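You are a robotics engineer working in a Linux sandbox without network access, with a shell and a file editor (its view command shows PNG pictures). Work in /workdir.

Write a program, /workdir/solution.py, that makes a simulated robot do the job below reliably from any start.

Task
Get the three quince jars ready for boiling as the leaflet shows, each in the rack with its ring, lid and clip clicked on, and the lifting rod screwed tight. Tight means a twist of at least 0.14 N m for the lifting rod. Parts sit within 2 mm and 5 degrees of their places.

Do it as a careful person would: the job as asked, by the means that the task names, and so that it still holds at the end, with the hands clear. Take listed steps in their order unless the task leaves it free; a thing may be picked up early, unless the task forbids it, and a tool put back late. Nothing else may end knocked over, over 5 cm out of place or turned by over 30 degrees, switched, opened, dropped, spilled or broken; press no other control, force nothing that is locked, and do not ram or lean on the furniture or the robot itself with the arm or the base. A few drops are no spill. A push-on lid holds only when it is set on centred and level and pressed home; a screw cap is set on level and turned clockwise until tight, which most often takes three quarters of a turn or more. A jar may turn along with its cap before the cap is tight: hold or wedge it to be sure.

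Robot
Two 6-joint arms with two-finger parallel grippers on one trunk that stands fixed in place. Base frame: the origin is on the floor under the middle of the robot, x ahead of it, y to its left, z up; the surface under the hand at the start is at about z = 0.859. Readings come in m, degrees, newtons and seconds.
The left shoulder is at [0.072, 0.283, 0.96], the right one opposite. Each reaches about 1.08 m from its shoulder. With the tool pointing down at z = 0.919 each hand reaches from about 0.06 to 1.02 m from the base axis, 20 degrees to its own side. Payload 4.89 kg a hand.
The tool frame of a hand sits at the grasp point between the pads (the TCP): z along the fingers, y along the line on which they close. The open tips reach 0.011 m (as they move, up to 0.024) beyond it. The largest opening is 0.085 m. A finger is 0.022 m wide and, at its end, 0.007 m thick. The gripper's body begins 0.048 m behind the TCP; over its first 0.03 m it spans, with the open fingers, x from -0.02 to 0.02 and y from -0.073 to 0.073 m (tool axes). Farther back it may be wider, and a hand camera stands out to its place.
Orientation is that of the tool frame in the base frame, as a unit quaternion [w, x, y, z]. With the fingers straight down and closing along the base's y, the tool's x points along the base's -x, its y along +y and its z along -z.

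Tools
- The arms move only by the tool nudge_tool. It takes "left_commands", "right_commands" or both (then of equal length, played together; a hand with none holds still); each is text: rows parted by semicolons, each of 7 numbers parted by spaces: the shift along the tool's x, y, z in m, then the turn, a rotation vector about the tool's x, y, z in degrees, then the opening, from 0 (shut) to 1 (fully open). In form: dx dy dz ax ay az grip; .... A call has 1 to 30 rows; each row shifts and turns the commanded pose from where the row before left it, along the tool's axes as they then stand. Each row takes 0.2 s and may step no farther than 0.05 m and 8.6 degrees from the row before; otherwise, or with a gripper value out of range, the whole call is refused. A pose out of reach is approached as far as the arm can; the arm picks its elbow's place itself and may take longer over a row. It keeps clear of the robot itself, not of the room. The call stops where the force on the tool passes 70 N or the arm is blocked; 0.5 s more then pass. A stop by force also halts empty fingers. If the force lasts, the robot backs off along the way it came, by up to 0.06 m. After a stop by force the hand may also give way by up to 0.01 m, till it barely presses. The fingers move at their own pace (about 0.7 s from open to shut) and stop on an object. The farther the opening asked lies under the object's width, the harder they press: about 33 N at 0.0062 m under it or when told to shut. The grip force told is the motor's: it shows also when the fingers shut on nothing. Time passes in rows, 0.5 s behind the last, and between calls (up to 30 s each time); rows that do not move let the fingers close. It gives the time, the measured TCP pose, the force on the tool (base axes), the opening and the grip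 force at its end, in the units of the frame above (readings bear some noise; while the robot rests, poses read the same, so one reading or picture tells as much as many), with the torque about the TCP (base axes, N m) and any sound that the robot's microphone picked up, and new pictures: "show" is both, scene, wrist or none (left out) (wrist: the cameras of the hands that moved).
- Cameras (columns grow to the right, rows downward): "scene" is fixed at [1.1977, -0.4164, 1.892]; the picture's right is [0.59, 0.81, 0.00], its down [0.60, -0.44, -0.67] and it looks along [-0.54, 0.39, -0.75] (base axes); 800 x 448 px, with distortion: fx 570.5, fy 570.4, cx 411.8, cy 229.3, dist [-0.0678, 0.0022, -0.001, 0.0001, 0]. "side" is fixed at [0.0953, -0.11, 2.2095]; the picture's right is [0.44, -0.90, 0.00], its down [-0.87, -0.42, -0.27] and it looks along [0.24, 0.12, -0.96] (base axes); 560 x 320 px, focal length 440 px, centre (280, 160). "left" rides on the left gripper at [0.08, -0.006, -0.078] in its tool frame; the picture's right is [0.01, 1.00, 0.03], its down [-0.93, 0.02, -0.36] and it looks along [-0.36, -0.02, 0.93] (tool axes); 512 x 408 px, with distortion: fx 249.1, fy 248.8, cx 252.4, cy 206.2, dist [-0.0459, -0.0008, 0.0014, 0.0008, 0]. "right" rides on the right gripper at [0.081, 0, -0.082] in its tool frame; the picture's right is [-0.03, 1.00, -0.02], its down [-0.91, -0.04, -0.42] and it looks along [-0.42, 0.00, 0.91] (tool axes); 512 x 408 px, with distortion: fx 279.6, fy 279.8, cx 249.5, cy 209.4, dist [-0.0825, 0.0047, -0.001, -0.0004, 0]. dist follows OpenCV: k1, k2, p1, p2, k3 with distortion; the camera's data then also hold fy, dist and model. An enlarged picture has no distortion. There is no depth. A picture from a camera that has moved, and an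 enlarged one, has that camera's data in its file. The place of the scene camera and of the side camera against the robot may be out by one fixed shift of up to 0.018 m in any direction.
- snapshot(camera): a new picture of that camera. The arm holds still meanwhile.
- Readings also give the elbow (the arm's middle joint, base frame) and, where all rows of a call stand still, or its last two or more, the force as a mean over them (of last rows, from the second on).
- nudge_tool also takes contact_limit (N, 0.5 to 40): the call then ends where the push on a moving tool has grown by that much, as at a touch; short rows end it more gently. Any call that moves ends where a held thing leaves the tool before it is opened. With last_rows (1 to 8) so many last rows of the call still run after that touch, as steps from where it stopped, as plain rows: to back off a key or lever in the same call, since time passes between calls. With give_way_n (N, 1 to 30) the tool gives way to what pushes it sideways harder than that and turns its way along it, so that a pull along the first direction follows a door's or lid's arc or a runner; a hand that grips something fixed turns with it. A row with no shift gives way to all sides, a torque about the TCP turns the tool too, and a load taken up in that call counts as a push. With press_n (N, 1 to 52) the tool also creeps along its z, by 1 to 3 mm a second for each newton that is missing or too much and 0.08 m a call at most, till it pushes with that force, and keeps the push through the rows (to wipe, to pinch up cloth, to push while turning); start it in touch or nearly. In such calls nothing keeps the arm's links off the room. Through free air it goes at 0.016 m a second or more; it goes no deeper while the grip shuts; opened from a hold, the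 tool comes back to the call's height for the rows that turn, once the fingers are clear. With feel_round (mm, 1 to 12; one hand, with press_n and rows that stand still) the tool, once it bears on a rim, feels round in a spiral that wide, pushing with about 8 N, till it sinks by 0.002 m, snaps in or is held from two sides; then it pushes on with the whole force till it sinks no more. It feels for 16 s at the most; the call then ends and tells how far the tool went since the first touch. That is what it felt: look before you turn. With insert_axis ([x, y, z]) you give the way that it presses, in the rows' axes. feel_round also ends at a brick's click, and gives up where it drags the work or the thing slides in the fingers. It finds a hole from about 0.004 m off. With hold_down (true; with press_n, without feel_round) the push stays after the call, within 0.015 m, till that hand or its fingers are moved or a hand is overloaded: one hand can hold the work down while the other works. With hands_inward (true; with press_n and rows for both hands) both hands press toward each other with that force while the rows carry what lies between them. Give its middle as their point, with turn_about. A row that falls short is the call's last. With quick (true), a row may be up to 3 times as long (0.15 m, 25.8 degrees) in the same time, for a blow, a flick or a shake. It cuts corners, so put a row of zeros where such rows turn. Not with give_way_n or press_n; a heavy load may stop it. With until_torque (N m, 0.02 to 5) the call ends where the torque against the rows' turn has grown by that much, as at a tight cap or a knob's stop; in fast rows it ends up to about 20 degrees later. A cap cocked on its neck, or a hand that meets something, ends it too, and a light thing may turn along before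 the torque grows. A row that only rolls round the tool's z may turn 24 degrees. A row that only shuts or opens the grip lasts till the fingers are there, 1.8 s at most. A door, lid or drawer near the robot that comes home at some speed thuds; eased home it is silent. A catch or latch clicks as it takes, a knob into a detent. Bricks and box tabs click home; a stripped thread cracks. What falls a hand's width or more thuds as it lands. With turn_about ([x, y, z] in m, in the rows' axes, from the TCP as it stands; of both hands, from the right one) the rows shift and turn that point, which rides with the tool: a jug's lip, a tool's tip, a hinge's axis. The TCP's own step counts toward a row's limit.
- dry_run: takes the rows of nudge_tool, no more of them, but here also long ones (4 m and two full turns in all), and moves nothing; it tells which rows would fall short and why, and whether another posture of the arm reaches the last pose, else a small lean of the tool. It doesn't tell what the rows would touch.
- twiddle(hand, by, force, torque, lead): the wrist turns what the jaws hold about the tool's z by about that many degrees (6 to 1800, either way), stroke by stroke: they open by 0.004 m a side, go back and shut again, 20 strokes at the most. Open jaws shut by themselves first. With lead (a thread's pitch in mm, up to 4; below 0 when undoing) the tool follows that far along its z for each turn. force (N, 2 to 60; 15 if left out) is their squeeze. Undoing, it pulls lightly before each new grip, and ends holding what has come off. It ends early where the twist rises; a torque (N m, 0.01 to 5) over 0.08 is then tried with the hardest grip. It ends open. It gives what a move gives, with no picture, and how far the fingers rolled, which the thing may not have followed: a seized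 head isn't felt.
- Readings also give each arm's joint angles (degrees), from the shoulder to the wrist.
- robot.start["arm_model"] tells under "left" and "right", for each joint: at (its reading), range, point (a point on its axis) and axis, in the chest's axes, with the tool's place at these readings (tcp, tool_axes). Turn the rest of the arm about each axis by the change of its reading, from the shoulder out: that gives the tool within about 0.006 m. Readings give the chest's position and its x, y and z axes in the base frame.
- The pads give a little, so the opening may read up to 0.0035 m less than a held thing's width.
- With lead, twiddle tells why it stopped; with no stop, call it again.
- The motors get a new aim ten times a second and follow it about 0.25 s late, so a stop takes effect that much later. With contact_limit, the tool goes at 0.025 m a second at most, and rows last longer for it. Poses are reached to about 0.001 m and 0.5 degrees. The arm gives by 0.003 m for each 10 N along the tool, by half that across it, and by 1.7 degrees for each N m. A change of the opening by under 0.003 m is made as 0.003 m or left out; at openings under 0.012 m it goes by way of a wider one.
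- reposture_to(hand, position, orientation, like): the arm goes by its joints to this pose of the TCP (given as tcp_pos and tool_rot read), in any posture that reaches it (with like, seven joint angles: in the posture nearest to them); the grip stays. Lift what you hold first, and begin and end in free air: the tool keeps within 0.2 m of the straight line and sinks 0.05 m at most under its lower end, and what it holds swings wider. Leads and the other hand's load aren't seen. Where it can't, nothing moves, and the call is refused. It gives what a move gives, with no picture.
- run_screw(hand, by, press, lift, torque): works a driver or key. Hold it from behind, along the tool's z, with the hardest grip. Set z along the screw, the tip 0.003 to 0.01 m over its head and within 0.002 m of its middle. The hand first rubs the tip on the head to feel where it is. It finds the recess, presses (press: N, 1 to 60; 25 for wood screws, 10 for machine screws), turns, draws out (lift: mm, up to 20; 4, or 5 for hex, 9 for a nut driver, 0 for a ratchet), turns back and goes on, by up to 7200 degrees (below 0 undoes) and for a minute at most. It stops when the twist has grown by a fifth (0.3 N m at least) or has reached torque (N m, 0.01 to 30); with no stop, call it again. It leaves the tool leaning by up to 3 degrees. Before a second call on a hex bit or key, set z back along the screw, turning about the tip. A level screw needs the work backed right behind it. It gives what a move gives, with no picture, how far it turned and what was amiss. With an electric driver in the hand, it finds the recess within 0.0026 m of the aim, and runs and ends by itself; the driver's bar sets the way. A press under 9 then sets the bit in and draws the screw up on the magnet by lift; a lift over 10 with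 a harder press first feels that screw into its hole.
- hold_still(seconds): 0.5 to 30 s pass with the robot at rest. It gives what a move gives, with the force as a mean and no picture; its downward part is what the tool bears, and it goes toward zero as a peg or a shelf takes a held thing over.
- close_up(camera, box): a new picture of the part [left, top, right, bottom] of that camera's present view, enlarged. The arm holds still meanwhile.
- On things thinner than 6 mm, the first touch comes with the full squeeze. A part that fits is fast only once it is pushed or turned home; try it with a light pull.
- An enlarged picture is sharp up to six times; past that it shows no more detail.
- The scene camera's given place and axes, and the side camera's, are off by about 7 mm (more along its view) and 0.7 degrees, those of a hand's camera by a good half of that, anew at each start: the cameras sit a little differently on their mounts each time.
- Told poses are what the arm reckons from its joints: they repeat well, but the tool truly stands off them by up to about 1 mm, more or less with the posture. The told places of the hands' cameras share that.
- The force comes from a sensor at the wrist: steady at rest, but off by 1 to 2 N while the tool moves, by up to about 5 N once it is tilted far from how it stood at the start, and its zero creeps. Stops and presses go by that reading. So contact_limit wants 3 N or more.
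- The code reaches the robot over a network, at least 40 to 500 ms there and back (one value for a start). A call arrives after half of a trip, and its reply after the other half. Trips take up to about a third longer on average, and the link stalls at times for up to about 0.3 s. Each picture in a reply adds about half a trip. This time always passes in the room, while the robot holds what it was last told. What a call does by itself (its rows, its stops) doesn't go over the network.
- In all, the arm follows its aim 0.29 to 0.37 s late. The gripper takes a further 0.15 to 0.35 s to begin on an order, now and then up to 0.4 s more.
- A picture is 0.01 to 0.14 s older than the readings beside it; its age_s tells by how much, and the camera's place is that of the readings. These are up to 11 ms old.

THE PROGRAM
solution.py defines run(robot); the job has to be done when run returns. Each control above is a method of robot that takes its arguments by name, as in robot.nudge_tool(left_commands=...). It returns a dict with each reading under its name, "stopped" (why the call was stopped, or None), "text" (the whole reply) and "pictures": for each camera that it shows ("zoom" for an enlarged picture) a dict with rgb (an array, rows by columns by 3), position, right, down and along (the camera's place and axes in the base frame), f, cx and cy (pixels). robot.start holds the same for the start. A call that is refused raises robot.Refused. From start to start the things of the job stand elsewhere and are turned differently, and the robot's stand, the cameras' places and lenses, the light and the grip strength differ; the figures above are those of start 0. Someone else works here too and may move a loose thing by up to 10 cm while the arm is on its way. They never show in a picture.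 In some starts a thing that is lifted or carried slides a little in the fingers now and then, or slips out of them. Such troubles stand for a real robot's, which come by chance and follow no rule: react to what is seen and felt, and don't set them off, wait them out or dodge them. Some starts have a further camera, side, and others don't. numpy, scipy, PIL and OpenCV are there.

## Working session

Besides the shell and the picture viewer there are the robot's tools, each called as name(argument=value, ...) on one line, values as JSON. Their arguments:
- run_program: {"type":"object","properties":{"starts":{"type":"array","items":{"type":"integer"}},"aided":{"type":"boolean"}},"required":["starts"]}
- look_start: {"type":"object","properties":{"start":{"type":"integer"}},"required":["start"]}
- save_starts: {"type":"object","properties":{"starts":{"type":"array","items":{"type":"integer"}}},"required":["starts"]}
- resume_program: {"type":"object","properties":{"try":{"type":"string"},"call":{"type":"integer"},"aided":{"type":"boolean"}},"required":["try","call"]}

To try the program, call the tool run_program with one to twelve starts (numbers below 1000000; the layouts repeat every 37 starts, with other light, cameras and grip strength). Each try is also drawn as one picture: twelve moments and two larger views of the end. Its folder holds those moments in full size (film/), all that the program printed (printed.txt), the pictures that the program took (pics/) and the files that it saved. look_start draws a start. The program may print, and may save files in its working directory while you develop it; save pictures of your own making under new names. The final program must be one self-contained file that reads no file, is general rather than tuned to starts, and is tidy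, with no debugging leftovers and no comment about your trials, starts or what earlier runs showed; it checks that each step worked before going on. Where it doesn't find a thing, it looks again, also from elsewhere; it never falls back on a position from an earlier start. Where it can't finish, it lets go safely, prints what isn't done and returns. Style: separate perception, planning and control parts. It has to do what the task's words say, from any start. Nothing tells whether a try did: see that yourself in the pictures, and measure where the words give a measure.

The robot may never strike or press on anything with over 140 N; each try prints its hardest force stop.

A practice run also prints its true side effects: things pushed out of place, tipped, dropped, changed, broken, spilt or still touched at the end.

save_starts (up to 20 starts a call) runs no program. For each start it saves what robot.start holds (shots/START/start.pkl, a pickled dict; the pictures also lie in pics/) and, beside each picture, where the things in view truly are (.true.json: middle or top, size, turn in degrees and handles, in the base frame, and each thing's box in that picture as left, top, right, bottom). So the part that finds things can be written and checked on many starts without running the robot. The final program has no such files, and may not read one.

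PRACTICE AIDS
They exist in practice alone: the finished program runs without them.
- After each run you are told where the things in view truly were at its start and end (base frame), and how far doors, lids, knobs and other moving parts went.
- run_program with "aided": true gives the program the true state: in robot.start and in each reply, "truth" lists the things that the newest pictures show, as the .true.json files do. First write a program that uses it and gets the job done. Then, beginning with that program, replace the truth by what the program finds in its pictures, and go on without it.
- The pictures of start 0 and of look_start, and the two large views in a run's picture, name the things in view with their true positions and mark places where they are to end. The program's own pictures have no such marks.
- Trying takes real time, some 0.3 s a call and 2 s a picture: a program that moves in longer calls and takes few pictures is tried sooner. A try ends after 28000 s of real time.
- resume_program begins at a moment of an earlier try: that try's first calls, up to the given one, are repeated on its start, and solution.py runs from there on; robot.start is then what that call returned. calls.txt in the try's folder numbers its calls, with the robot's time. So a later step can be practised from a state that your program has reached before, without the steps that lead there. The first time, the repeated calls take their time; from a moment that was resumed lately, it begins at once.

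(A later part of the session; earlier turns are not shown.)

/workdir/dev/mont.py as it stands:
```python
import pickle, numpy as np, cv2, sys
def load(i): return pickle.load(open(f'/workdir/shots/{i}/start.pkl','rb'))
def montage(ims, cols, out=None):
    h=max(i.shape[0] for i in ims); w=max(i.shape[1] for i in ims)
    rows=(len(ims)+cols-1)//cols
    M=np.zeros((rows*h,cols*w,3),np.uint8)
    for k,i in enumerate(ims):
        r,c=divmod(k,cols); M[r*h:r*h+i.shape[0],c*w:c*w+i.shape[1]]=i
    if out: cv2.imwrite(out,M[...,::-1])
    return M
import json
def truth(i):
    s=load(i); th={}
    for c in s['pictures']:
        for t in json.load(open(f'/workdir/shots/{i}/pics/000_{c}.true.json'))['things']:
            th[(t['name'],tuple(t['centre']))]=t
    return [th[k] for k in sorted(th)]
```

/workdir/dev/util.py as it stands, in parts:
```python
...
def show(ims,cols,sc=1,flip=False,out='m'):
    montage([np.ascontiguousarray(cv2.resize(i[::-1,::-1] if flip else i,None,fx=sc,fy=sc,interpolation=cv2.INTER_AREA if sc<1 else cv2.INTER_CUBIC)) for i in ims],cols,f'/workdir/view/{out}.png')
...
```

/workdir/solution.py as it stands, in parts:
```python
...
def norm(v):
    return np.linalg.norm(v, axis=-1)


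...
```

run_program(starts=[108,109,110,111,112,113,114,115,116,117,118,119])

```text
start 108: the program ran to its end; ended at 1873 s after 806 calls; force stops 0; side effects: none; picture: runs/044_start108/film.png
truly, at the start (base frame, m): bottling rack middle [0.549, 0.066, 0.869], turned -94.0 degrees; bottling jar middle [0.594, 0.421, 0.902], turned 95.0 degrees; rubber ring middle [0.56, -0.123, 0.876], turned -14.0 degrees; glass lid middle [0.468, -0.111, 0.873], turned -18.0 degrees; bottling jar middle [0.698, 0.335, 0.895], turned -178.0 degrees; rubber ring middle [0.543, -0.219, 0.876], turned 161.0 degrees; glass lid middle [0.464, -0.206, 0.873], turned -77.0 degrees; bottling jar middle [0.69, 0.255, 0.895], turned 142.0 degrees; rubber ring middle [0.532, -0.308, 0.876], turned 178.0 degrees; glass lid middle [0.355, -0.245, 0.873], turned -95.0 degrees; spring clip middle [0.446, 0.4, 0.872], turned 94.0 degrees; spring clip middle [0.404, 0.338, 0.872], turned 160.0 degrees; spring clip middle [0.38, 0.247, 0.872], turned 23.0 degrees; lifting rod middle [0.457, 0.467, 0.872], turned -174.0 degrees; bottling rack left board middle [0.525, 0.332, 0.875], turned -96.0 degrees; bottling rack right board middle [0.483, -0.207, 0.864], turned -98.0 degrees
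truly, at the end (base frame, m): bottling rack middle [0.549, 0.066, 0.869], turned -94.0 degrees; bottling jar middle [0.605, 0.062, 0.898], turned 16.0 degrees; rubber ring middle [0.526, 0.02, 0.927], turned -5.0 degrees; glass lid middle [0.519, 0.021, 0.935], turned -2.0 degrees; bottling jar middle [0.526, 0.115, 0.898], turned 116.0 degrees; rubber ring middle [0.611, 0.062, 0.927], turned -5.0 degrees; glass lid middle [0.526, 0.115, 0.935], turned -66.0 degrees; bottling jar middle [0.519, 0.02, 0.898], turned 109.0 degrees; rubber ring middle [0.532, 0.115, 0.927], turned -5.0 degrees; glass lid middle [0.605, 0.061, 0.935], turned -105.0 degrees; spring clip middle [0.605, 0.062, 0.935], turned 85.0 degrees; spring clip middle [0.519, 0.02, 0.935], turned 86.0 degrees; spring clip middle [0.526, 0.115, 0.935], turned 86.0 degrees; lifting rod middle [0.549, 0.066, 0.945], turned -150.0 degrees; bottling rack left board middle [0.525, 0.332, 0.875], turned -96.0 degrees; hazelnut cup middle [0.638, -0.426, 0.892], turned -125.0 degrees
truly, parts that move: nutcracker lever turns from 0 (shut) to 62 (open) degrees: -0 at the start, -0 to -0 on the way, -0 at the end
All three jars are closed in the rack, and the lifting rod is tight.

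start 109: the program ran to its end; ended at 1659 s after 796 calls; force stops 0; side effects: none; picture: runs/044_start109/film.png
truly, at the start (base frame, m): bottling rack middle [0.635, 0.044, 0.883], turned 157.0 degrees; bottling jar middle [0.712, 0.314, 0.917], turned -65.0 degrees; rubber ring middle [0.673, -0.162, 0.889], turned -4.0 degrees; glass lid middle [0.505, -0.166, 0.887], turned -110.0 degrees; bottling jar middle [0.666, 0.393, 0.917], turned 25.0 degrees; rubber ring middle [0.664, -0.247, 0.889], turned -24.0 degrees; glass lid middle [0.462, -0.244, 0.887], turned -94.0 degrees; bottling jar middle [0.79, 0.347, 0.917], turned 165.0 degrees; rubber ring middle [0.653, -0.331, 0.889], turned 178.0 degrees; glass lid middle [0.531, -0.255, 0.887], turned -24.0 degrees; spring clip middle [0.647, 0.322, 0.886], turned 68.0 degrees; spring clip middle [0.589, 0.381, 0.886], turned 2.0 degrees; spring clip middle [0.733, 0.249, 0.886], turned 26.0 degrees; lifting rod middle [0.555, 0.322, 0.888], turned -171.0 degrees; bottling rack left board middle [0.679, 0.289, 0.889], turned -94.0 degrees; bottling rack right board middle [0.591, -0.238, 0.878], turned -97.0 degrees
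truly, at the end (base frame, m): bottling rack middle [0.635, 0.044, 0.883], turned 157.0 degrees; bottling jar middle [0.614, -0.007, 0.913], turned -163.0 degrees; rubber ring middle [0.688, 0.044, 0.942], turned -115.0 degrees; glass lid middle [0.614, -0.007, 0.95], turned -98.0 degrees; bottling jar middle [0.691, 0.05, 0.913], turned 22.0 degrees; rubber ring middle [0.599, 0.082, 0.942], turned -115.0 degrees; glass lid middle [0.692, 0.05, 0.95], turned -83.0 degrees; bottling jar middle [0.602, 0.088, 0.913], turned 147.0 degrees; rubber ring middle [0.611, -0.013, 0.942], turned -114.0 degrees; glass lid middle [0.602, 0.088, 0.95], turned 13.0 degrees; spring clip middle [0.602, 0.088, 0.95], turned -23.0 degrees; spring clip middle [0.691, 0.05, 0.95], turned -23.0 degrees; spring clip middle [0.614, -0.007, 0.95], turned -23.0 degrees; lifting rod middle [0.635, 0.044, 0.961], turned -27.0 degrees; bottling rack right board middle [0.591, -0.238, 0.878], turned -97.0 degrees; hazelnut cup middle [0.733, -0.461, 0.906], turned -127.0 degrees
truly, parts that move: linen drawer slides from 0 (shut) to 361 (open) mm: 0 at the start, 0 to 0 on the way, 0 at the end
All three jars are closed in the rack, and the lifting rod is tight.

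start 110: the program ran to its end; ended at 1946 s after 795 calls; force stops 0; side effects: none; picture: runs/044_start110/film.png
truly, at the start (base frame, m): bottling rack middle [0.48, 0.113, 0.865], turned -81.0 degrees; bottling jar middle [0.542, 0.413, 0.898], turned 17.0 degrees; rubber ring middle [0.572, -0.063, 0.872], turned 175.0 degrees; glass lid middle [0.399, -0.01, 0.87], turned -10.0 degrees; bottling jar middle [0.46, 0.522, 0.898], turned 39.0 degrees; rubber ring middle [0.562, -0.155, 0.872], turned -4.0 degrees; glass lid middle [0.462, -0.115, 0.87], turned 106.0 degrees; bottling jar middle [0.685, 0.483, 0.898], turned 47.0 degrees; rubber ring middle [0.557, -0.251, 0.872], turned 175.0 degrees; glass lid middle [0.388, -0.225, 0.87], turned 10.0 degrees; spring clip middle [0.641, 0.339, 0.868], turned -10.0 degrees; spring clip middle [0.528, 0.5, 0.868], turned -107.0 degrees; spring clip middle [0.688, 0.237, 0.87], turned 36.0 degrees; lifting rod middle [0.388, 0.43, 0.869], turned 158.0 degrees; bottling rack leaflet middle [0.767, -0.041, 0.983], turned -94.0 degrees; hazelnut cup middle [0.653, -0.382, 0.888], turned -124.0 degrees
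truly, at the end (base frame, m): bottling rack middle [0.48, 0.114, 0.865], turned -81.0 degrees; bottling jar middle [0.534, 0.123, 0.894], turned -13.0 degrees; rubber ring middle [0.466, 0.062, 0.923], turned 10.0 degrees; glass lid middle [0.535, 0.122, 0.931], turned -152.0 degrees; bottling jar middle [0.445, 0.157, 0.894], turned 8.0 degrees; rubber ring middle [0.54, 0.123, 0.923], turned 10.0 degrees; glass lid middle [0.445, 0.157, 0.931], turned 130.0 degrees; bottling jar middle [0.46, 0.061, 0.894], turned 101.0 degrees; rubber ring middle [0.451, 0.158, 0.923], turned 9.0 degrees; glass lid middle [0.46, 0.061, 0.931], turned 40.0 degrees; spring clip middle [0.46, 0.061, 0.931], turned 99.0 degrees; spring clip middle [0.445, 0.157, 0.931], turned 99.0 degrees; spring clip middle [0.534, 0.123, 0.931], turned 99.0 degrees; lifting rod middle [0.48, 0.114, 0.942], turned -67.0 degrees; bottling rack left board middle [0.543, 0.4, 0.871], turned -105.0 degrees; hazelnut cup middle [0.653, -0.382, 0.888], turned -124.0 degrees
All three jars are closed in the rack, and the lifting rod is tight.

start 111: the program ran to its end; ended at 1958 s after 818 calls; force stops 0; side effects: none; picture: runs/044_start111/film.png
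truly, at the start (base frame, m): bottling rack middle [0.544, 0.114, 0.873], turned 170.0 degrees; bottling jar middle [0.539, 0.372, 0.906], turned 119.0 degrees; rubber ring middle [0.608, -0.068, 0.879], turned 179.0 degrees; glass lid middle [0.528, -0.053, 0.877], turned 16.0 degrees; bottling jar middle [0.612, 0.476, 0.906], turned -76.0 degrees; rubber ring middle [0.603, -0.16, 0.879], turned 176.0 degrees; glass lid middle [0.532, -0.145, 0.877], turned 50.0 degrees; bottling jar middle [0.535, 0.295, 0.906], turned -152.0 degrees; rubber ring middle [0.599, -0.252, 0.879], turned -4.0 degrees; glass lid middle [0.419, -0.252, 0.877], turned 151.0 degrees; spring clip middle [0.459, 0.454, 0.876], turned 142.0 degrees; spring clip middle [0.685, 0.492, 0.876], turned 170.0 degrees; spring clip middle [0.524, 0.523, 0.871], turned 177.0 degrees; lifting rod middle [0.46, 0.303, 0.876], turned -115.0 degrees; bottling rack right board middle [0.535, -0.155, 0.868], turned -94.0 degrees; bottling rack left board middle [0.588, 0.383, 0.879], turned -85.0 degrees
truly, at the end (base frame, m): bottling rack middle [0.544, 0.114, 0.873], turned 170.0 degrees; bottling jar middle [0.502, 0.148, 0.902], turned 104.0 degrees; rubber ring middle [0.533, 0.054, 0.93], turned -99.0 degrees; glass lid middle [0.502, 0.148, 0.938], turned 32.0 degrees; bottling jar middle [0.534, 0.06, 0.902], turned -101.0 degrees; rubber ring middle [0.501, 0.143, 0.93], turned -102.0 degrees; glass lid middle [0.596, 0.133, 0.938], turned 89.0 degrees; bottling jar middle [0.595, 0.133, 0.902], turned 148.0 degrees; rubber ring middle [0.595, 0.127, 0.93], turned -102.0 degrees; glass lid middle [0.534, 0.061, 0.938], turned -174.0 degrees; spring clip middle [0.502, 0.148, 0.938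], turned -10.0 degrees; spring clip middle [0.534, 0.06, 0.938], turned -9.0 degrees; spring clip middle [0.595, 0.133, 0.938], turned -10.0 degrees; lifting rod middle [0.544, 0.114, 0.949], turned 64.0 degrees; bottling rack left board middle [0.588, 0.383, 0.879], turned -85.0 degrees; hazelnut cup middle [0.7, -0.379, 0.896], turned -125.0 degrees
Trying again: the lid slipped out of the fingers.
All three jars are closed in the rack, and the lifting rod is tight.

start 112: the program ran to its end; ended at 2486 s after 1024 calls; force stops 0; side effects: none; picture: runs/044_start112/film.png
truly, at the start (base frame, m): bottling rack middle [0.562, -0.021, 0.882], turned 114.0 degrees; bottling jar middle [0.526, 0.246, 0.914], turned -36.0 degrees; rubber ring middle [0.584, -0.201, 0.889], turned 176.0 degrees; glass lid middle [0.384, -0.139, 0.882], turned 103.0 degrees; bottling jar middle [0.689, 0.335, 0.914], turned -114.0 degrees; rubber ring middle [0.57, -0.284, 0.889], turned -9.0 degrees; glass lid middle [0.428, -0.243, 0.886], turned 104.0 degrees; bottling jar middle [0.585, 0.323, 0.914], turned 99.0 degrees; rubber ring middle [0.556, -0.37, 0.889], turned 175.0 degrees; glass lid middle [0.375, -0.367, 0.886], turned -80.0 degrees; spring clip middle [0.427, 0.362, 0.885], turned -28.0 degrees; spring clip middle [0.466, 0.238, 0.885], turned 119.0 degrees; spring clip middle [0.695, 0.213, 0.885], turned -94.0 degrees; lifting rod middle [0.406, 0.178, 0.886], turned 176.0 degrees; bottling rack left board middle [0.554, 0.257, 0.888], turned -93.0 degrees; hazelnut cup middle [0.67, -0.501, 0.906], turned -124.0 degrees
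truly, at the end (base frame, m): bottling rack middle [0.562, -0.021, 0.882], turned 114.0 degrees; bottling jar middle [0.568, 0.031, 0.91], turned -62.0 degrees; rubber ring middle [0.6, -0.054, 0.937], turned -154.0 degrees; glass lid middle [0.515, -0.042, 0.945], turned 174.0 degrees; bottling jar middle [0.605, -0.052, 0.91], turned -160.0 degrees; rubber ring middle [0.563, 0.028, 0.937], turned -156.0 degrees; glass lid middle [0.568, 0.031, 0.945], turned 132.0 degrees; bottling jar middle [0.514, -0.042, 0.91], turned 87.0 degrees; rubber ring middle [0.509, -0.045, 0.937], turned -155.0 degrees; glass lid middle [0.606, -0.052, 0.945], turned -39.0 degrees; spring clip middle [0.514, -0.042, 0.945], turned 114.0 degrees; spring clip middle [0.568, 0.031, 0.945], turned 114.0 degrees; spring clip middle [0.605, -0.052, 0.945], turned -66.0 degrees; lifting rod middle [0.562, -0.021, 0.955], turned 125.0 degrees; bottling rack right board middle [0.508, -0.276, 0.878], turned -97.0 degrees; bottling rack left board middle [0.554, 0.257, 0.888], turned -93.0 degrees
Trying again: the jar is no longer where it was.
Trying again: the ring slipped out of the fingers.
All three jars are closed in the rack, and the lifting rod is tight.

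start 113: the program ran to its end; ended at 1619 s after 800 calls; force stops 0; side effects: none; picture: runs/044_start113/film.png
truly, at the start (base frame, m): bottling rack middle [0.617, 0.106, 0.872], turned -73.0 degrees; bottling jar middle [0.452, 0.427, 0.904], turned -7.0 degrees; rubber ring middle [0.655, -0.073, 0.879], turned -4.0 degrees; glass lid middle [0.532, -0.031, 0.876], turned -16.0 degrees; bottling jar middle [0.588, 0.589, 0.883], turned 17.0 degrees; rubber ring middle [0.662, -0.156, 0.879], turned 175.0 degrees; glass lid middle [0.585, -0.16, 0.876], turned 57.0 degrees; bottling jar middle [0.562, 0.443, 0.904], turned 84.0 degrees; rubber ring middle [0.662, -0.238, 0.879], turned 4.0 degrees; glass lid middle [0.539, -0.236, 0.876], turned 85.0 degrees; spring clip middle [0.726, 0.289, 0.864], turned 60.0 degrees; spring clip middle [0.635, 0.482, 0.875], turned -87.0 degrees; spring clip middle [0.535, 0.338, 0.875], turned -22.0 degrees; lifting rod middle [0.603, 0.249, 0.875], turned -80.0 degrees; bottling rack left board middle [0.57, 0.378, 0.878], turned -77.0 degrees; bottling rack right board middle [0.596, -0.156, 0.868], turned -90.0 degrees
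truly, at the end (base frame, m): bottling rack middle [0.617, 0.106, 0.872], turned -73.0 degrees; bottling jar middle [0.579, 0.141, 0.9], turned 25.0 degrees; rubber ring middle [0.612, 0.056, 0.928], turned 19.0 degrees; glass lid middle [0.669, 0.122, 0.936], turned -18.0 degrees; bottling jar middle [0.606, 0.055, 0.9], turned 83.0 degrees; rubber ring middle [0.674, 0.124, 0.928], turned 18.0 degrees; glass lid middle [0.606, 0.055, 0.936], turned 100.0 degrees; bottling jar middle [0.668, 0.122, 0.9], turned 101.0 degrees; rubber ring middle [0.584, 0.143, 0.928], turned 18.0 degrees; glass lid middle [0.579, 0.142, 0.936], turned 123.0 degrees; spring clip middle [0.579, 0.141, 0.935], turned 108.0 degrees; spring clip middle [0.606, 0.055, 0.935], turned 107.0 degrees; spring clip middle [0.668, 0.122, 0.935], turned 107.0 degrees; lifting rod middle [0.617, 0.106, 0.946], turned 129.0 degrees; bottling rack left board middle [0.57, 0.378, 0.878], turned -77.0 degrees
All three jars are closed in the rack, and the lifting rod is tight.

start 114: the program ran to its end; ended at 1987 s after 940 calls; force stops 0; side effects: none; picture: runs/044_start114/film.png
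truly, at the start (base frame, m): bottling rack middle [0.63, 0.146, 0.884], turned -24.0 degrees; bottling jar middle [0.574, 0.54, 0.917], turned -27.0 degrees; rubber ring middle [0.757, -0.026, 0.89], turned -179.0 degrees; glass lid middle [0.583, -0.008, 0.888], turned 155.0 degrees; bottling jar middle [0.634, 0.454, 0.917], turned 29.0 degrees; rubber ring middle [0.756, -0.126, 0.89], turned 15.0 degrees; glass lid middle [0.567, -0.145, 0.888], turned 85.0 degrees; bottling jar middle [0.767, 0.454, 0.917], turned 30.0 degrees; rubber ring middle [0.761, -0.21, 0.89], turned 6.0 degrees; glass lid middle [0.668, -0.185, 0.888], turned 71.0 degrees; spring clip middle [0.769, 0.54, 0.887], turned -160.0 degrees; spring clip middle [0.612, 0.319, 0.887], turned 124.0 degrees; spring clip middle [0.826, 0.287, 0.875], turned -69.0 degrees; lifting rod middle [0.527, 0.453, 0.889], turned -150.0 degrees; bottling rack left board middle [0.659, 0.431, 0.89], turned -82.0 degrees; bottling rack right board middle [0.689, -0.124, 0.879], turned -87.0 degrees
truly, at the end (base frame, m): bottling rack middle [0.63, 0.146, 0.884], turned -24.0 degrees; bottling jar middle [0.576, 0.141, 0.913], turned -67.0 degrees; rubber ring middle [0.665, 0.107, 0.942], turned 63.0 degrees; glass lid middle [0.653, 0.197, 0.951], turned 180.0 degrees; bottling jar middle [0.662, 0.102, 0.913], turned -22.0 degrees; rubber ring middle [0.656, 0.201, 0.942], turned 64.0 degrees; glass lid middle [0.662, 0.103, 0.951], turned 104.0 degrees; bottling jar middle [0.654, 0.196, 0.913], turned -39.0 degrees; rubber ring middle [0.578, 0.146, 0.942], turned 65.0 degrees; glass lid middle [0.575, 0.141, 0.951], turned 87.0 degrees; spring clip middle [0.654, 0.196, 0.95], turned -25.0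 degrees; spring clip middle [0.662, 0.102, 0.95], turned -26.0 degrees; spring clip middle [0.576, 0.141, 0.95], turned -25.0 degrees; lifting rod middle [0.63, 0.146, 0.961], turned 7.0 degrees; bottling rack left board middle [0.659, 0.431, 0.89], turned -82.0 degrees
Trying again: the clip could not be reached.
All three jars are closed in the rack, and the lifting rod is tight.

start 115: the program ran to its end; ended at 1572 s after 809 calls; force stops 0; side effects: none; picture: runs/044_start115/film.png
truly, at the start (base frame, m): bottling rack middle [0.62, -0.051, 0.874], turned -108.0 degrees; bottling jar middle [0.591, 0.307, 0.906], turned -15.0 degrees; rubber ring middle [0.695, -0.248, 0.882], turned 161.0 degrees; glass lid middle [0.614, -0.199, 0.879], turned -144.0 degrees; bottling jar middle [0.669, 0.289, 0.906], turned 50.0 degrees; rubber ring middle [0.692, -0.342, 0.882], turned 11.0 degrees; glass lid middle [0.564, -0.365, 0.879], turned -125.0 degrees; bottling jar middle [0.595, 0.191, 0.906], turned -70.0 degrees; rubber ring middle [0.688, -0.431, 0.882], turned 177.0 degrees; glass lid middle [0.493, -0.421, 0.879], turned 82.0 degrees; spring clip middle [0.724, 0.271, 0.877], turned -100.0 degrees; spring clip middle [0.692, 0.197, 0.877], turned -74.0 degrees; spring clip middle [0.792, 0.237, 0.877], turned -89.0 degrees; lifting rod middle [0.55, 0.134, 0.877], turned 90.0 degrees; bottling rack right board middle [0.626, -0.335, 0.871], turned -93.0 degrees; bottling rack left board middle [0.684, 0.205, 0.88], turned -85.0 degrees
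truly, at the end (base frame, m): bottling rack middle [0.62, -0.051, 0.874], turned -109.0 degrees; bottling jar middle [0.581, -0.086, 0.902], turned -18.0 degrees; rubber ring middle [0.586, -0.088, 0.929], turned -19.0 degrees; glass lid middle [0.609, 0.0, 0.937], turned -118.0 degrees; bottling jar middle [0.67, -0.068, 0.902], turned 67.0 degrees; rubber ring middle [0.675, -0.07, 0.929], turned -18.0 degrees; glass lid middle [0.581, -0.086, 0.937], turned -88.0 degrees; bottling jar middle [0.609, 0.0, 0.902], turned -135.0 degrees; rubber ring middle [0.614, -0.002, 0.929], turned -18.0 degrees; glass lid middle [0.67, -0.068, 0.937], turned 89.0 degrees; spring clip middle [0.609, 0.0, 0.937], turned 72.0 degrees; spring clip middle [0.581, -0.086, 0.937], turned 72.0 degrees; spring clip middle [0.67, -0.068, 0.937], turned 72.0 degrees; lifting rod middle [0.62, -0.051, 0.948], turned -80.0 degrees; bottling rack right board middle [0.626, -0.335, 0.871], turned -93.0 degrees
Trying again: the jar is no longer where it was.
All three jars are closed in the rack, and the lifting rod is tight.

start 116: the program ran to its end; ended at 1754 s after 848 calls; force stops 0; side effects: none; picture: runs/044_start116/film.png
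truly, at the start (base frame, m): bottling rack middle [0.606, 0.054, 0.875], turned 4.0 degrees; bottling jar middle [0.668, 0.416, 0.906], turned 1.0 degrees; rubber ring middle [0.746, -0.092, 0.883], turned 5.0 degrees; glass lid middle [0.647, -0.098, 0.88], turned -136.0 degrees; bottling jar middle [0.691, 0.534, 0.886], turned -178.0 degrees; rubber ring middle [0.749, -0.177, 0.883], turned -178.0 degrees; glass lid middle [0.653, -0.168, 0.88], turned -88.0 degrees; bottling jar middle [0.792, 0.372, 0.906], turned 115.0 degrees; rubber ring middle [0.754, -0.265, 0.883], turned 175.0 degrees; glass lid middle [0.548, -0.201, 0.88], turned 142.0 degrees; spring clip middle [0.814, 0.294, 0.878], turned 119.0 degrees; spring clip middle [0.574, 0.247, 0.878], turned -167.0 degrees; spring clip middle [0.806, 0.197, 0.866], turned -149.0 degrees; lifting rod middle [0.614, 0.454, 0.878], turned 78.0 degrees; bottling rack right board middle [0.68, -0.18, 0.871], turned -89.0 degrees; hazelnut cup middle [0.852, -0.41, 0.899], turned -121.0 degrees
truly, at the end (base frame, m): bottling rack middle [0.606, 0.054, 0.875], turned 4.0 degrees; bottling jar middle [0.653, 0.031, 0.902], turned -33.0 degrees; rubber ring middle [0.563, 0.03, 0.929], turned 95.0 degrees; glass lid middle [0.564, 0.024, 0.937], turned -106.0 degrees; bottling jar middle [0.564, 0.025, 0.902], turned -160.0 degrees; rubber ring middle [0.653, 0.037, 0.929], turned 95.0 degrees; glass lid middle [0.652, 0.031, 0.937], turned -89.0 degrees; bottling jar middle [0.602, 0.105, 0.902], turned 79.0 degrees; rubber ring middle [0.602, 0.111, 0.929], turned 94.0 degrees; glass lid middle [0.601, 0.105, 0.937], turned 130.0 degrees; spring clip middle [0.564, 0.025, 0.937], turned 4.0 degrees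; spring clip middle [0.653, 0.031, 0.937], turned 4.0 degrees; spring clip middle [0.602, 0.105, 0.937], turned 5.0 degrees; lifting rod middle [0.606, 0.054, 0.947], turned 160.0 degrees
truly, parts that move: fondue fork drawer slides from 0 (shut) to 361 (open) mm: 0 at the start, 0 to 0 on the way, 0 at the end
Trying again: the jar slipped out of the fingers.
Trying again: the lid slipped out of the fingers.
All three jars are closed in the rack, and the lifting rod is tight.

start 117: the program ran to its end; ended at 1817 s after 942 calls; force stops 0; side effects: none; picture: runs/044_start117/film.png
truly, at the start (base frame, m): bottling rack middle [0.579, 0.083, 0.869], turned -82.0 degrees; bottling jar middle [0.417, 0.439, 0.901], turned 123.0 degrees; rubber ring middle [0.677, -0.094, 0.875], turned 13.0 degrees; glass lid middle [0.48, -0.085, 0.872], turned -26.0 degrees; bottling jar middle [0.658, 0.413, 0.901], turned -135.0 degrees; rubber ring middle [0.679, -0.177, 0.875], turned -2.0 degrees; glass lid middle [0.49, -0.166, 0.872], turned 80.0 degrees; bottling jar middle [0.717, 0.337, 0.894], turned 102.0 degrees; rubber ring middle [0.687, -0.262, 0.875], turned -1.0 degrees; glass lid middle [0.577, -0.229, 0.872], turned -30.0 degrees; spring clip middle [0.482, 0.229, 0.86], turned -167.0 degrees; spring clip middle [0.56, 0.382, 0.871], turned -20.0 degrees; spring clip middle [0.655, 0.5, 0.871], turned 57.0 degrees; lifting rod middle [0.445, 0.338, 0.872], turned 115.0 degrees; bottling rack right board middle [0.612, -0.178, 0.864], turned -88.0 degrees; bottling rack left board middle [0.542, 0.395, 0.874], turned -81.0 degrees
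truly, at the end (base frame, m): bottling rack middle [0.579, 0.083, 0.869], turned -82.0 degrees; bottling jar middle [0.559, 0.033, 0.897], turned 72.0 degrees; rubber ring middle [0.565, 0.034, 0.924], turned 11.0 degrees; glass lid middle [0.633, 0.091, 0.932], turned -37.0 degrees; bottling jar middle [0.632, 0.091, 0.897], turned 175.0 degrees; rubber ring middle [0.552, 0.127, 0.924], turned 10.0 degrees; glass lid middle [0.546, 0.125, 0.932], turned 102.0 degrees; bottling jar middle [0.547, 0.125, 0.897], turned 87.0 degrees; rubber ring middle [0.639, 0.091, 0.924], turned 9.0 degrees; glass lid middle [0.559, 0.032, 0.932], turned 19.0 degrees; spring clip middle [0.547, 0.125, 0.932], turned 98.0 degrees; spring clip middle [0.559, 0.033, 0.932], turned -81.0 degrees; spring clip middle [0.632, 0.091, 0.932], turned 98.0 degrees; lifting rod middle [0.579, 0.083, 0.943], turned 168.0 degrees; bottling rack left board middle [0.542, 0.395, 0.874], turned -81.0 degrees
truly, parts that move: fondue fork drawer slides from 0 (shut) to 361 (open) mm: 0 at the start, 0 to 0 on the way, 0 at the end; linen drawer slides from 0 (shut) to 361 (open) mm: 0 at the start, 0 to 0 on the way, 0 at the end
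Trying again: the clip slipped out of the fingers.
All three jars are closed in the rack, and the lifting rod is tight.

start 118: the program ran to its end; ended at 1781 s after 837 calls; force stops 0; side effects: none; picture: runs/044_start118/film.png
truly, at the start (base frame, m): bottling rack middle [0.59, 0.076, 0.879], turned 129.0 degrees; bottling jar middle [0.497, 0.39, 0.912], turned 151.0 degrees; rubber ring middle [0.662, -0.093, 0.884], turned -34.0 degrees; glass lid middle [0.512, -0.071, 0.882], turned -38.0 degrees; bottling jar middle [0.604, 0.395, 0.912], turned -59.0 degrees; rubber ring middle [0.662, -0.187, 0.884], turned 169.0 degrees; glass lid middle [0.546, -0.254, 0.882], turned 20.0 degrees; bottling jar middle [0.608, 0.471, 0.912], turned 89.0 degrees; rubber ring middle [0.659, -0.278, 0.884], turned 179.0 degrees; glass lid middle [0.471, -0.212, 0.882], turned -72.0 degrees; spring clip middle [0.799, 0.288, 0.87], turned 102.0 degrees; spring clip middle [0.46, 0.32, 0.882], turned 74.0 degrees; spring clip middle [0.626, 0.326, 0.882], turned -11.0 degrees; lifting rod middle [0.54, 0.272, 0.882], turned -30.0 degrees; bottling rack left board middle [0.607, 0.36, 0.885], turned -101.0 degrees; bottling rack right board middle [0.593, -0.18, 0.873], turned -92.0 degrees
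truly, at the end (base frame, m): bottling rack middle [0.59, 0.076, 0.879], turned 129.0 degrees; bottling jar middle [0.582, 0.132, 0.908], turned 120.0 degrees; rubber ring middle [0.578, 0.127, 0.937], turned -141.0 degrees; glass lid middle [0.643, 0.057, 0.946], turned -37.0 degrees; bottling jar middle [0.643, 0.057, 0.908], turned -125.0 degrees; rubber ring middle [0.638, 0.052, 0.937], turned -142.0 degrees; glass lid middle [0.547, 0.04, 0.946], turned 94.0 degrees; bottling jar middle [0.547, 0.04, 0.908], turned 48.0 degrees; rubber ring middle [0.542, 0.036, 0.937], turned -141.0 degrees; glass lid middle [0.582, 0.131, 0.946], turned -51.0 degrees; spring clip middle [0.643, 0.057, 0.945], turned 129.0 degrees; spring clip middle [0.547, 0.04, 0.945], turned -51.0 degrees; spring clip middle [0.582, 0.132, 0.945], turned -50.0 degrees; lifting rod middle [0.59, 0.076, 0.956], turned -129.0 degrees; bottling rack left board middle [0.607, 0.36, 0.885], turned -101.0 degrees
Trying again: the rod was missed.
All three jars are closed in the rack, and the lifting rod is tight.

start 119: the program ran to its end; ended at 1719 s after 797 calls; force stops 0; side effects: none; picture: runs/044_start119/film.png
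truly, at the start (base frame, m): bottling rack middle [0.568, 0.108, 0.866], turned -82.0 degrees; bottling jar middle [0.449, 0.446, 0.898], turned -151.0 degrees; rubber ring middle [0.584, -0.095, 0.873], turned 169.0 degrees; glass lid middle [0.372, -0.038, 0.866], turned 79.0 degrees; bottling jar middle [0.556, 0.505, 0.898], turned -66.0 degrees; rubber ring middle [0.576, -0.183, 0.873], turned -11.0 degrees; glass lid middle [0.488, -0.153, 0.87], turned 180.0 degrees; bottling jar middle [0.621, 0.336, 0.898], turned 110.0 degrees; rubber ring middle [0.571, -0.269, 0.873], turned 169.0 degrees; glass lid middle [0.452, -0.274, 0.87], turned 164.0 degrees; spring clip middle [0.715, 0.389, 0.869], turned -41.0 degrees; spring clip middle [0.703, 0.275, 0.869], turned -118.0 degrees; spring clip middle [0.484, 0.504, 0.869], turned 169.0 degrees; lifting rod middle [0.494, 0.302, 0.873], turned -119.0 degrees; bottling rack right board middle [0.511, -0.176, 0.862], turned -96.0 degrees; bottling rack left board middle [0.571, 0.376, 0.872], turned -99.0 degrees
truly, at the end (base frame, m): bottling rack middle [0.568, 0.108, 0.866], turned -82.0 degrees; bottling jar middle [0.548, 0.057, 0.894], turned -172.0 degrees; rubber ring middle [0.541, 0.152, 0.923], turned 9.0 degrees; glass lid middle [0.548, 0.057, 0.931], turned 159.0 degrees; bottling jar middle [0.535, 0.151, 0.894], turned -113.0 degrees; rubber ring middle [0.628, 0.116, 0.923], turned 8.0 degrees; glass lid middle [0.534, 0.15, 0.931], turned -156.0 degrees; bottling jar middle [0.622, 0.115, 0.894], turned 94.0 degrees; rubber ring middle [0.554, 0.058, 0.923], turned 8.0 degrees; glass lid middle [0.622, 0.116, 0.931], turned -179.0 degrees; spring clip middle [0.622, 0.115, 0.93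], turned 98.0 degrees; spring clip middle [0.548, 0.057, 0.93], turned 98.0 degrees; spring clip middle [0.535, 0.151, 0.93], turned 98.0 degrees; lifting rod middle [0.568, 0.108, 0.941], turned 167.0 degrees; bottling rack left board middle [0.571, 0.376, 0.872], turned -99.0 degrees; hazelnut cup middle [0.654, -0.4, 0.889], turned -126.0 degrees
All three jars are closed in the rack, and the lifting rod is tight.
```

```bash
cd /workdir; cp solution.py dev/old/solution_044.py
cat > dev/t_end.py <<'E'
import numpy as np
# start: rack(x,y,z,yaw), jars, rings(+yaw), lids, clips(+yaw), rod   [mm]
D={
108:((549,66,869,-94),[(605,62,898),(526,115,898),(519,20,898)],[(526,20,927,-5),(611,62,927,-5),(532,115,927,-5)],[(519,21,935),(526,115,935),(605,61,935)],[(605,62,935,85),(519,20,935,86),(526,115,935,86)],(549,66,945)),
109:((635,44,883,157),[(614,-7,913),(691,50,913),(602,88,913)],[(688,44,942,-115),(599,82,942,-115),(611,-13,942,-114)],[(614,-7,950),(692,50,950),(602,88,950)],[(602,88,950,-23),(691,50,950,-23),(614,-7,950,-23)],(635,44,961)),
110:((480,114,865,-81),[(534,123,894),(445,157,894),(460,61,894)],[(466,62,923,10),(540,123,923,10),(451,158,923,9)],[(535,122,931),(445,157,931),(460,61,931)],[(460,61,931,99),(445,157,931,99),(534,123,931,99)],(480,114,942)),
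111:((544,114,873,170),[(502,148,902),(534,60,902),(595,133,902)],[(533,54,930,-99),(501,143,930,-102),(595,127,930,-102)],[(502,148,938),(596,133,938),(534,61,938)],[(502,148,938,-10),(534,60,938,-9),(595,133,938,-10)],(544,114,949)),
112:((562,-21,882,114),[(568,31,910),(605,-52,910),(514,-42,910)],[(600,-54,937,-154),(563,28,937,-156),(509,-45,937,-155)],[(515,-42,945),(568,31,945),(606,-52,945)],[(514,-42,945,114),(568,31,945,114),(605,-52,945,-66)],(562,-21,955)),
113:((617,106,872,-73),[(579,141,900),(606,55,900),(668,122,900)],[(612,56,928,19),(674,124,928,18),(584,143,928,18)],[(669,122,936),(606,55,936),(579,142,936)],[(579,141,935,108),(606,55,935,107),(668,122,935,107)],(617,106,946)),
114:((630,146,884,-24),[(576,141,913),(662,102,913),(654,196,913)],[(665,107,942,63),(656,201,942,64),(578,146,942,65)],[(653,197,951),(662,103,951),(575,141,951)],[(654,196,950,-25),(662,102,950,-26),(576,141,950,-25)],(630,146,961)),
115:((620,-51,874,-109),[(581,-86,902),(670,-68,902),(609,0,902)],[(586,-88,929,-19),(675,-70,929,-18),(614,-2,929,-18)],[(609,0,937),(581,-86,937),(670,-68,937)],[(609,0,937,72),(581,-86,937,72),(670,-68,937,72)],(620,-51,948)),
116:((606,54,875,4),[(653,31,902),(564,25,902),(602,105,902)],[(563,30,929,95),(653,37,929,95),(602,111,929,94)],[(564,24,937),(652,31,937),(601,105,937)],[(564,25,937,4),(653,31,937,4),(602,105,937,5)],(606,54,947)),
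117:((579,83,869,-82),[(559,33,897),(632,91,897),(547,125,897)],[(565,34,924,11),(552,127,924,10),(639,91,924,9)],[(633,91,932),(546,125,932),(559,32,932)],[(547,125,932,98),(559,33,932,-81),(632,91,932,98)],(579,83,943)),
118:((590,76,879,129),[(582,132,908),(643,57,908),(547,40,908)],[(578,127,937,-141),(638,52,937,-142),(542,36,937,-141)],[(643,57,946),(547,40,946),(582,131,946)],[(643,57,945,129),(547,40,945,-51),(582,132,945,-50)],(590,76,956)),
119:((568,108,866,-82),[(548,57,894),(535,151,894),(622,115,894)],[(541,152,923,9),(628,116,923,8),(554,58,923,8)],[(548,57,931),(534,150,931),(622,116,931)],[(622,115,930,98),(548,57,930,98),(535,151,930,98)],(568,108,941)),
}
d=lambda a:np.stack([np.cos(np.radians(a)),np.sin(np.radians(a))],-1)
w=lambda a,p:abs((a+p/2)%p-p/2)
print('start scale | worst offset from seat, mm: jar ring lid clip rod | worst turn: ring clip | height/scale: jar ring lid clip')
for n,(r,J,R,L,C,rod) in D.items():
    r,J,R,L,C,rod=map(np.array,(r,J,R,L,C,rod)); s=(rod[2]-r[2])/77.3
    S=r[:2]+55.8*s*d(r[3]+np.array([90,210,330]))
    off=lambda P:np.linalg.norm(P[:,None,:2]-S,axis=2).min(0).max()
    print(n,'%.2f |'%s,*['%.1f'%x for x in(off(J),off(R[:,:2]-6*s*d(R[:,3])),off(L),off(C),np.linalg.norm(rod[:2]-r[:2]))],'|',w(R[:,3]-r[3]-90,360).max(),w(C[:,3]-r[3],180).max(),'|',*['%.1f'%((P[:,2].max()-r[2])/s) for P in(J,R,L,C)])
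E
python3 dev/t_end.py
python3 - <<'E'
import sys; sys.path.insert(0,'dev')
from util import *
ims=[]
for n in range(108,120):
    f=sorted(glob.glob(f'runs/044_start{n}/film/*.png'))[-1]; im=np.ascontiguousarray(cv2.resize(cv2.imread(f)[...,::-1],(600,336),interpolation=cv2.INTER_AREA)); cv2.putText(im,str(n),(6,26),0,.9,(255,255,0),2); ims.append(im)
show(ims,3,1)
E
```

```text
start scale | worst offset from seat, mm: jar ring lid clip rod | worst turn: ring clip | height/scale: jar ring lid clip
108 0.98 | 1.3 1.8 1.7 1.3 0.0 | 1.0 1.0 | 29.5 59.0 67.1 67.1
109 1.01 | 1.3 1.5 1.4 1.3 0.0 | 2.0 0.0 | 29.7 58.5 66.4 66.4
110 1.00 | 1.1 1.1 1.1 1.1 0.0 | 1.0 0.0 | 29.1 58.2 66.3 66.3
111 0.98 | 1.3 0.7 1.3 1.3 0.0 | 2.0 1.0 | 29.5 58.0 66.1 66.1
112 0.94 | 0.6 1.3 1.4 0.6 0.0 | 2.0 0.0 | 29.6 58.2 66.7 66.7
113 0.96 | 1.8 1.6 1.5 1.8 0.0 | 2.0 1.0 | 29.2 58.5 66.9 65.8
114 1.00 | 1.6 1.4 2.1 1.6 0.0 | 3.0 2.0 | 29.1 58.2 67.3 66.3
115 0.96 | 1.6 2.1 1.6 1.6 0.0 | 1.0 1.0 | 29.2 57.5 65.8 65.8
116 0.93 | 1.1 0.8 1.6 1.1 0.0 | 1.0 1.0 | 29.0 58.0 66.6 66.6
117 0.96 | 0.9 1.5 1.5 0.9 0.0 | 3.0 1.0 | 29.2 57.5 65.8 65.8
118 1.00 | 1.4 1.3 1.4 1.4 0.0 | 1.0 1.0 | 29.1 58.2 67.3 66.3
119 0.97 | 0.9 0.8 0.9 0.9 0.0 | 1.0 0.0 | 28.9 58.7 67.0 66.0
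```

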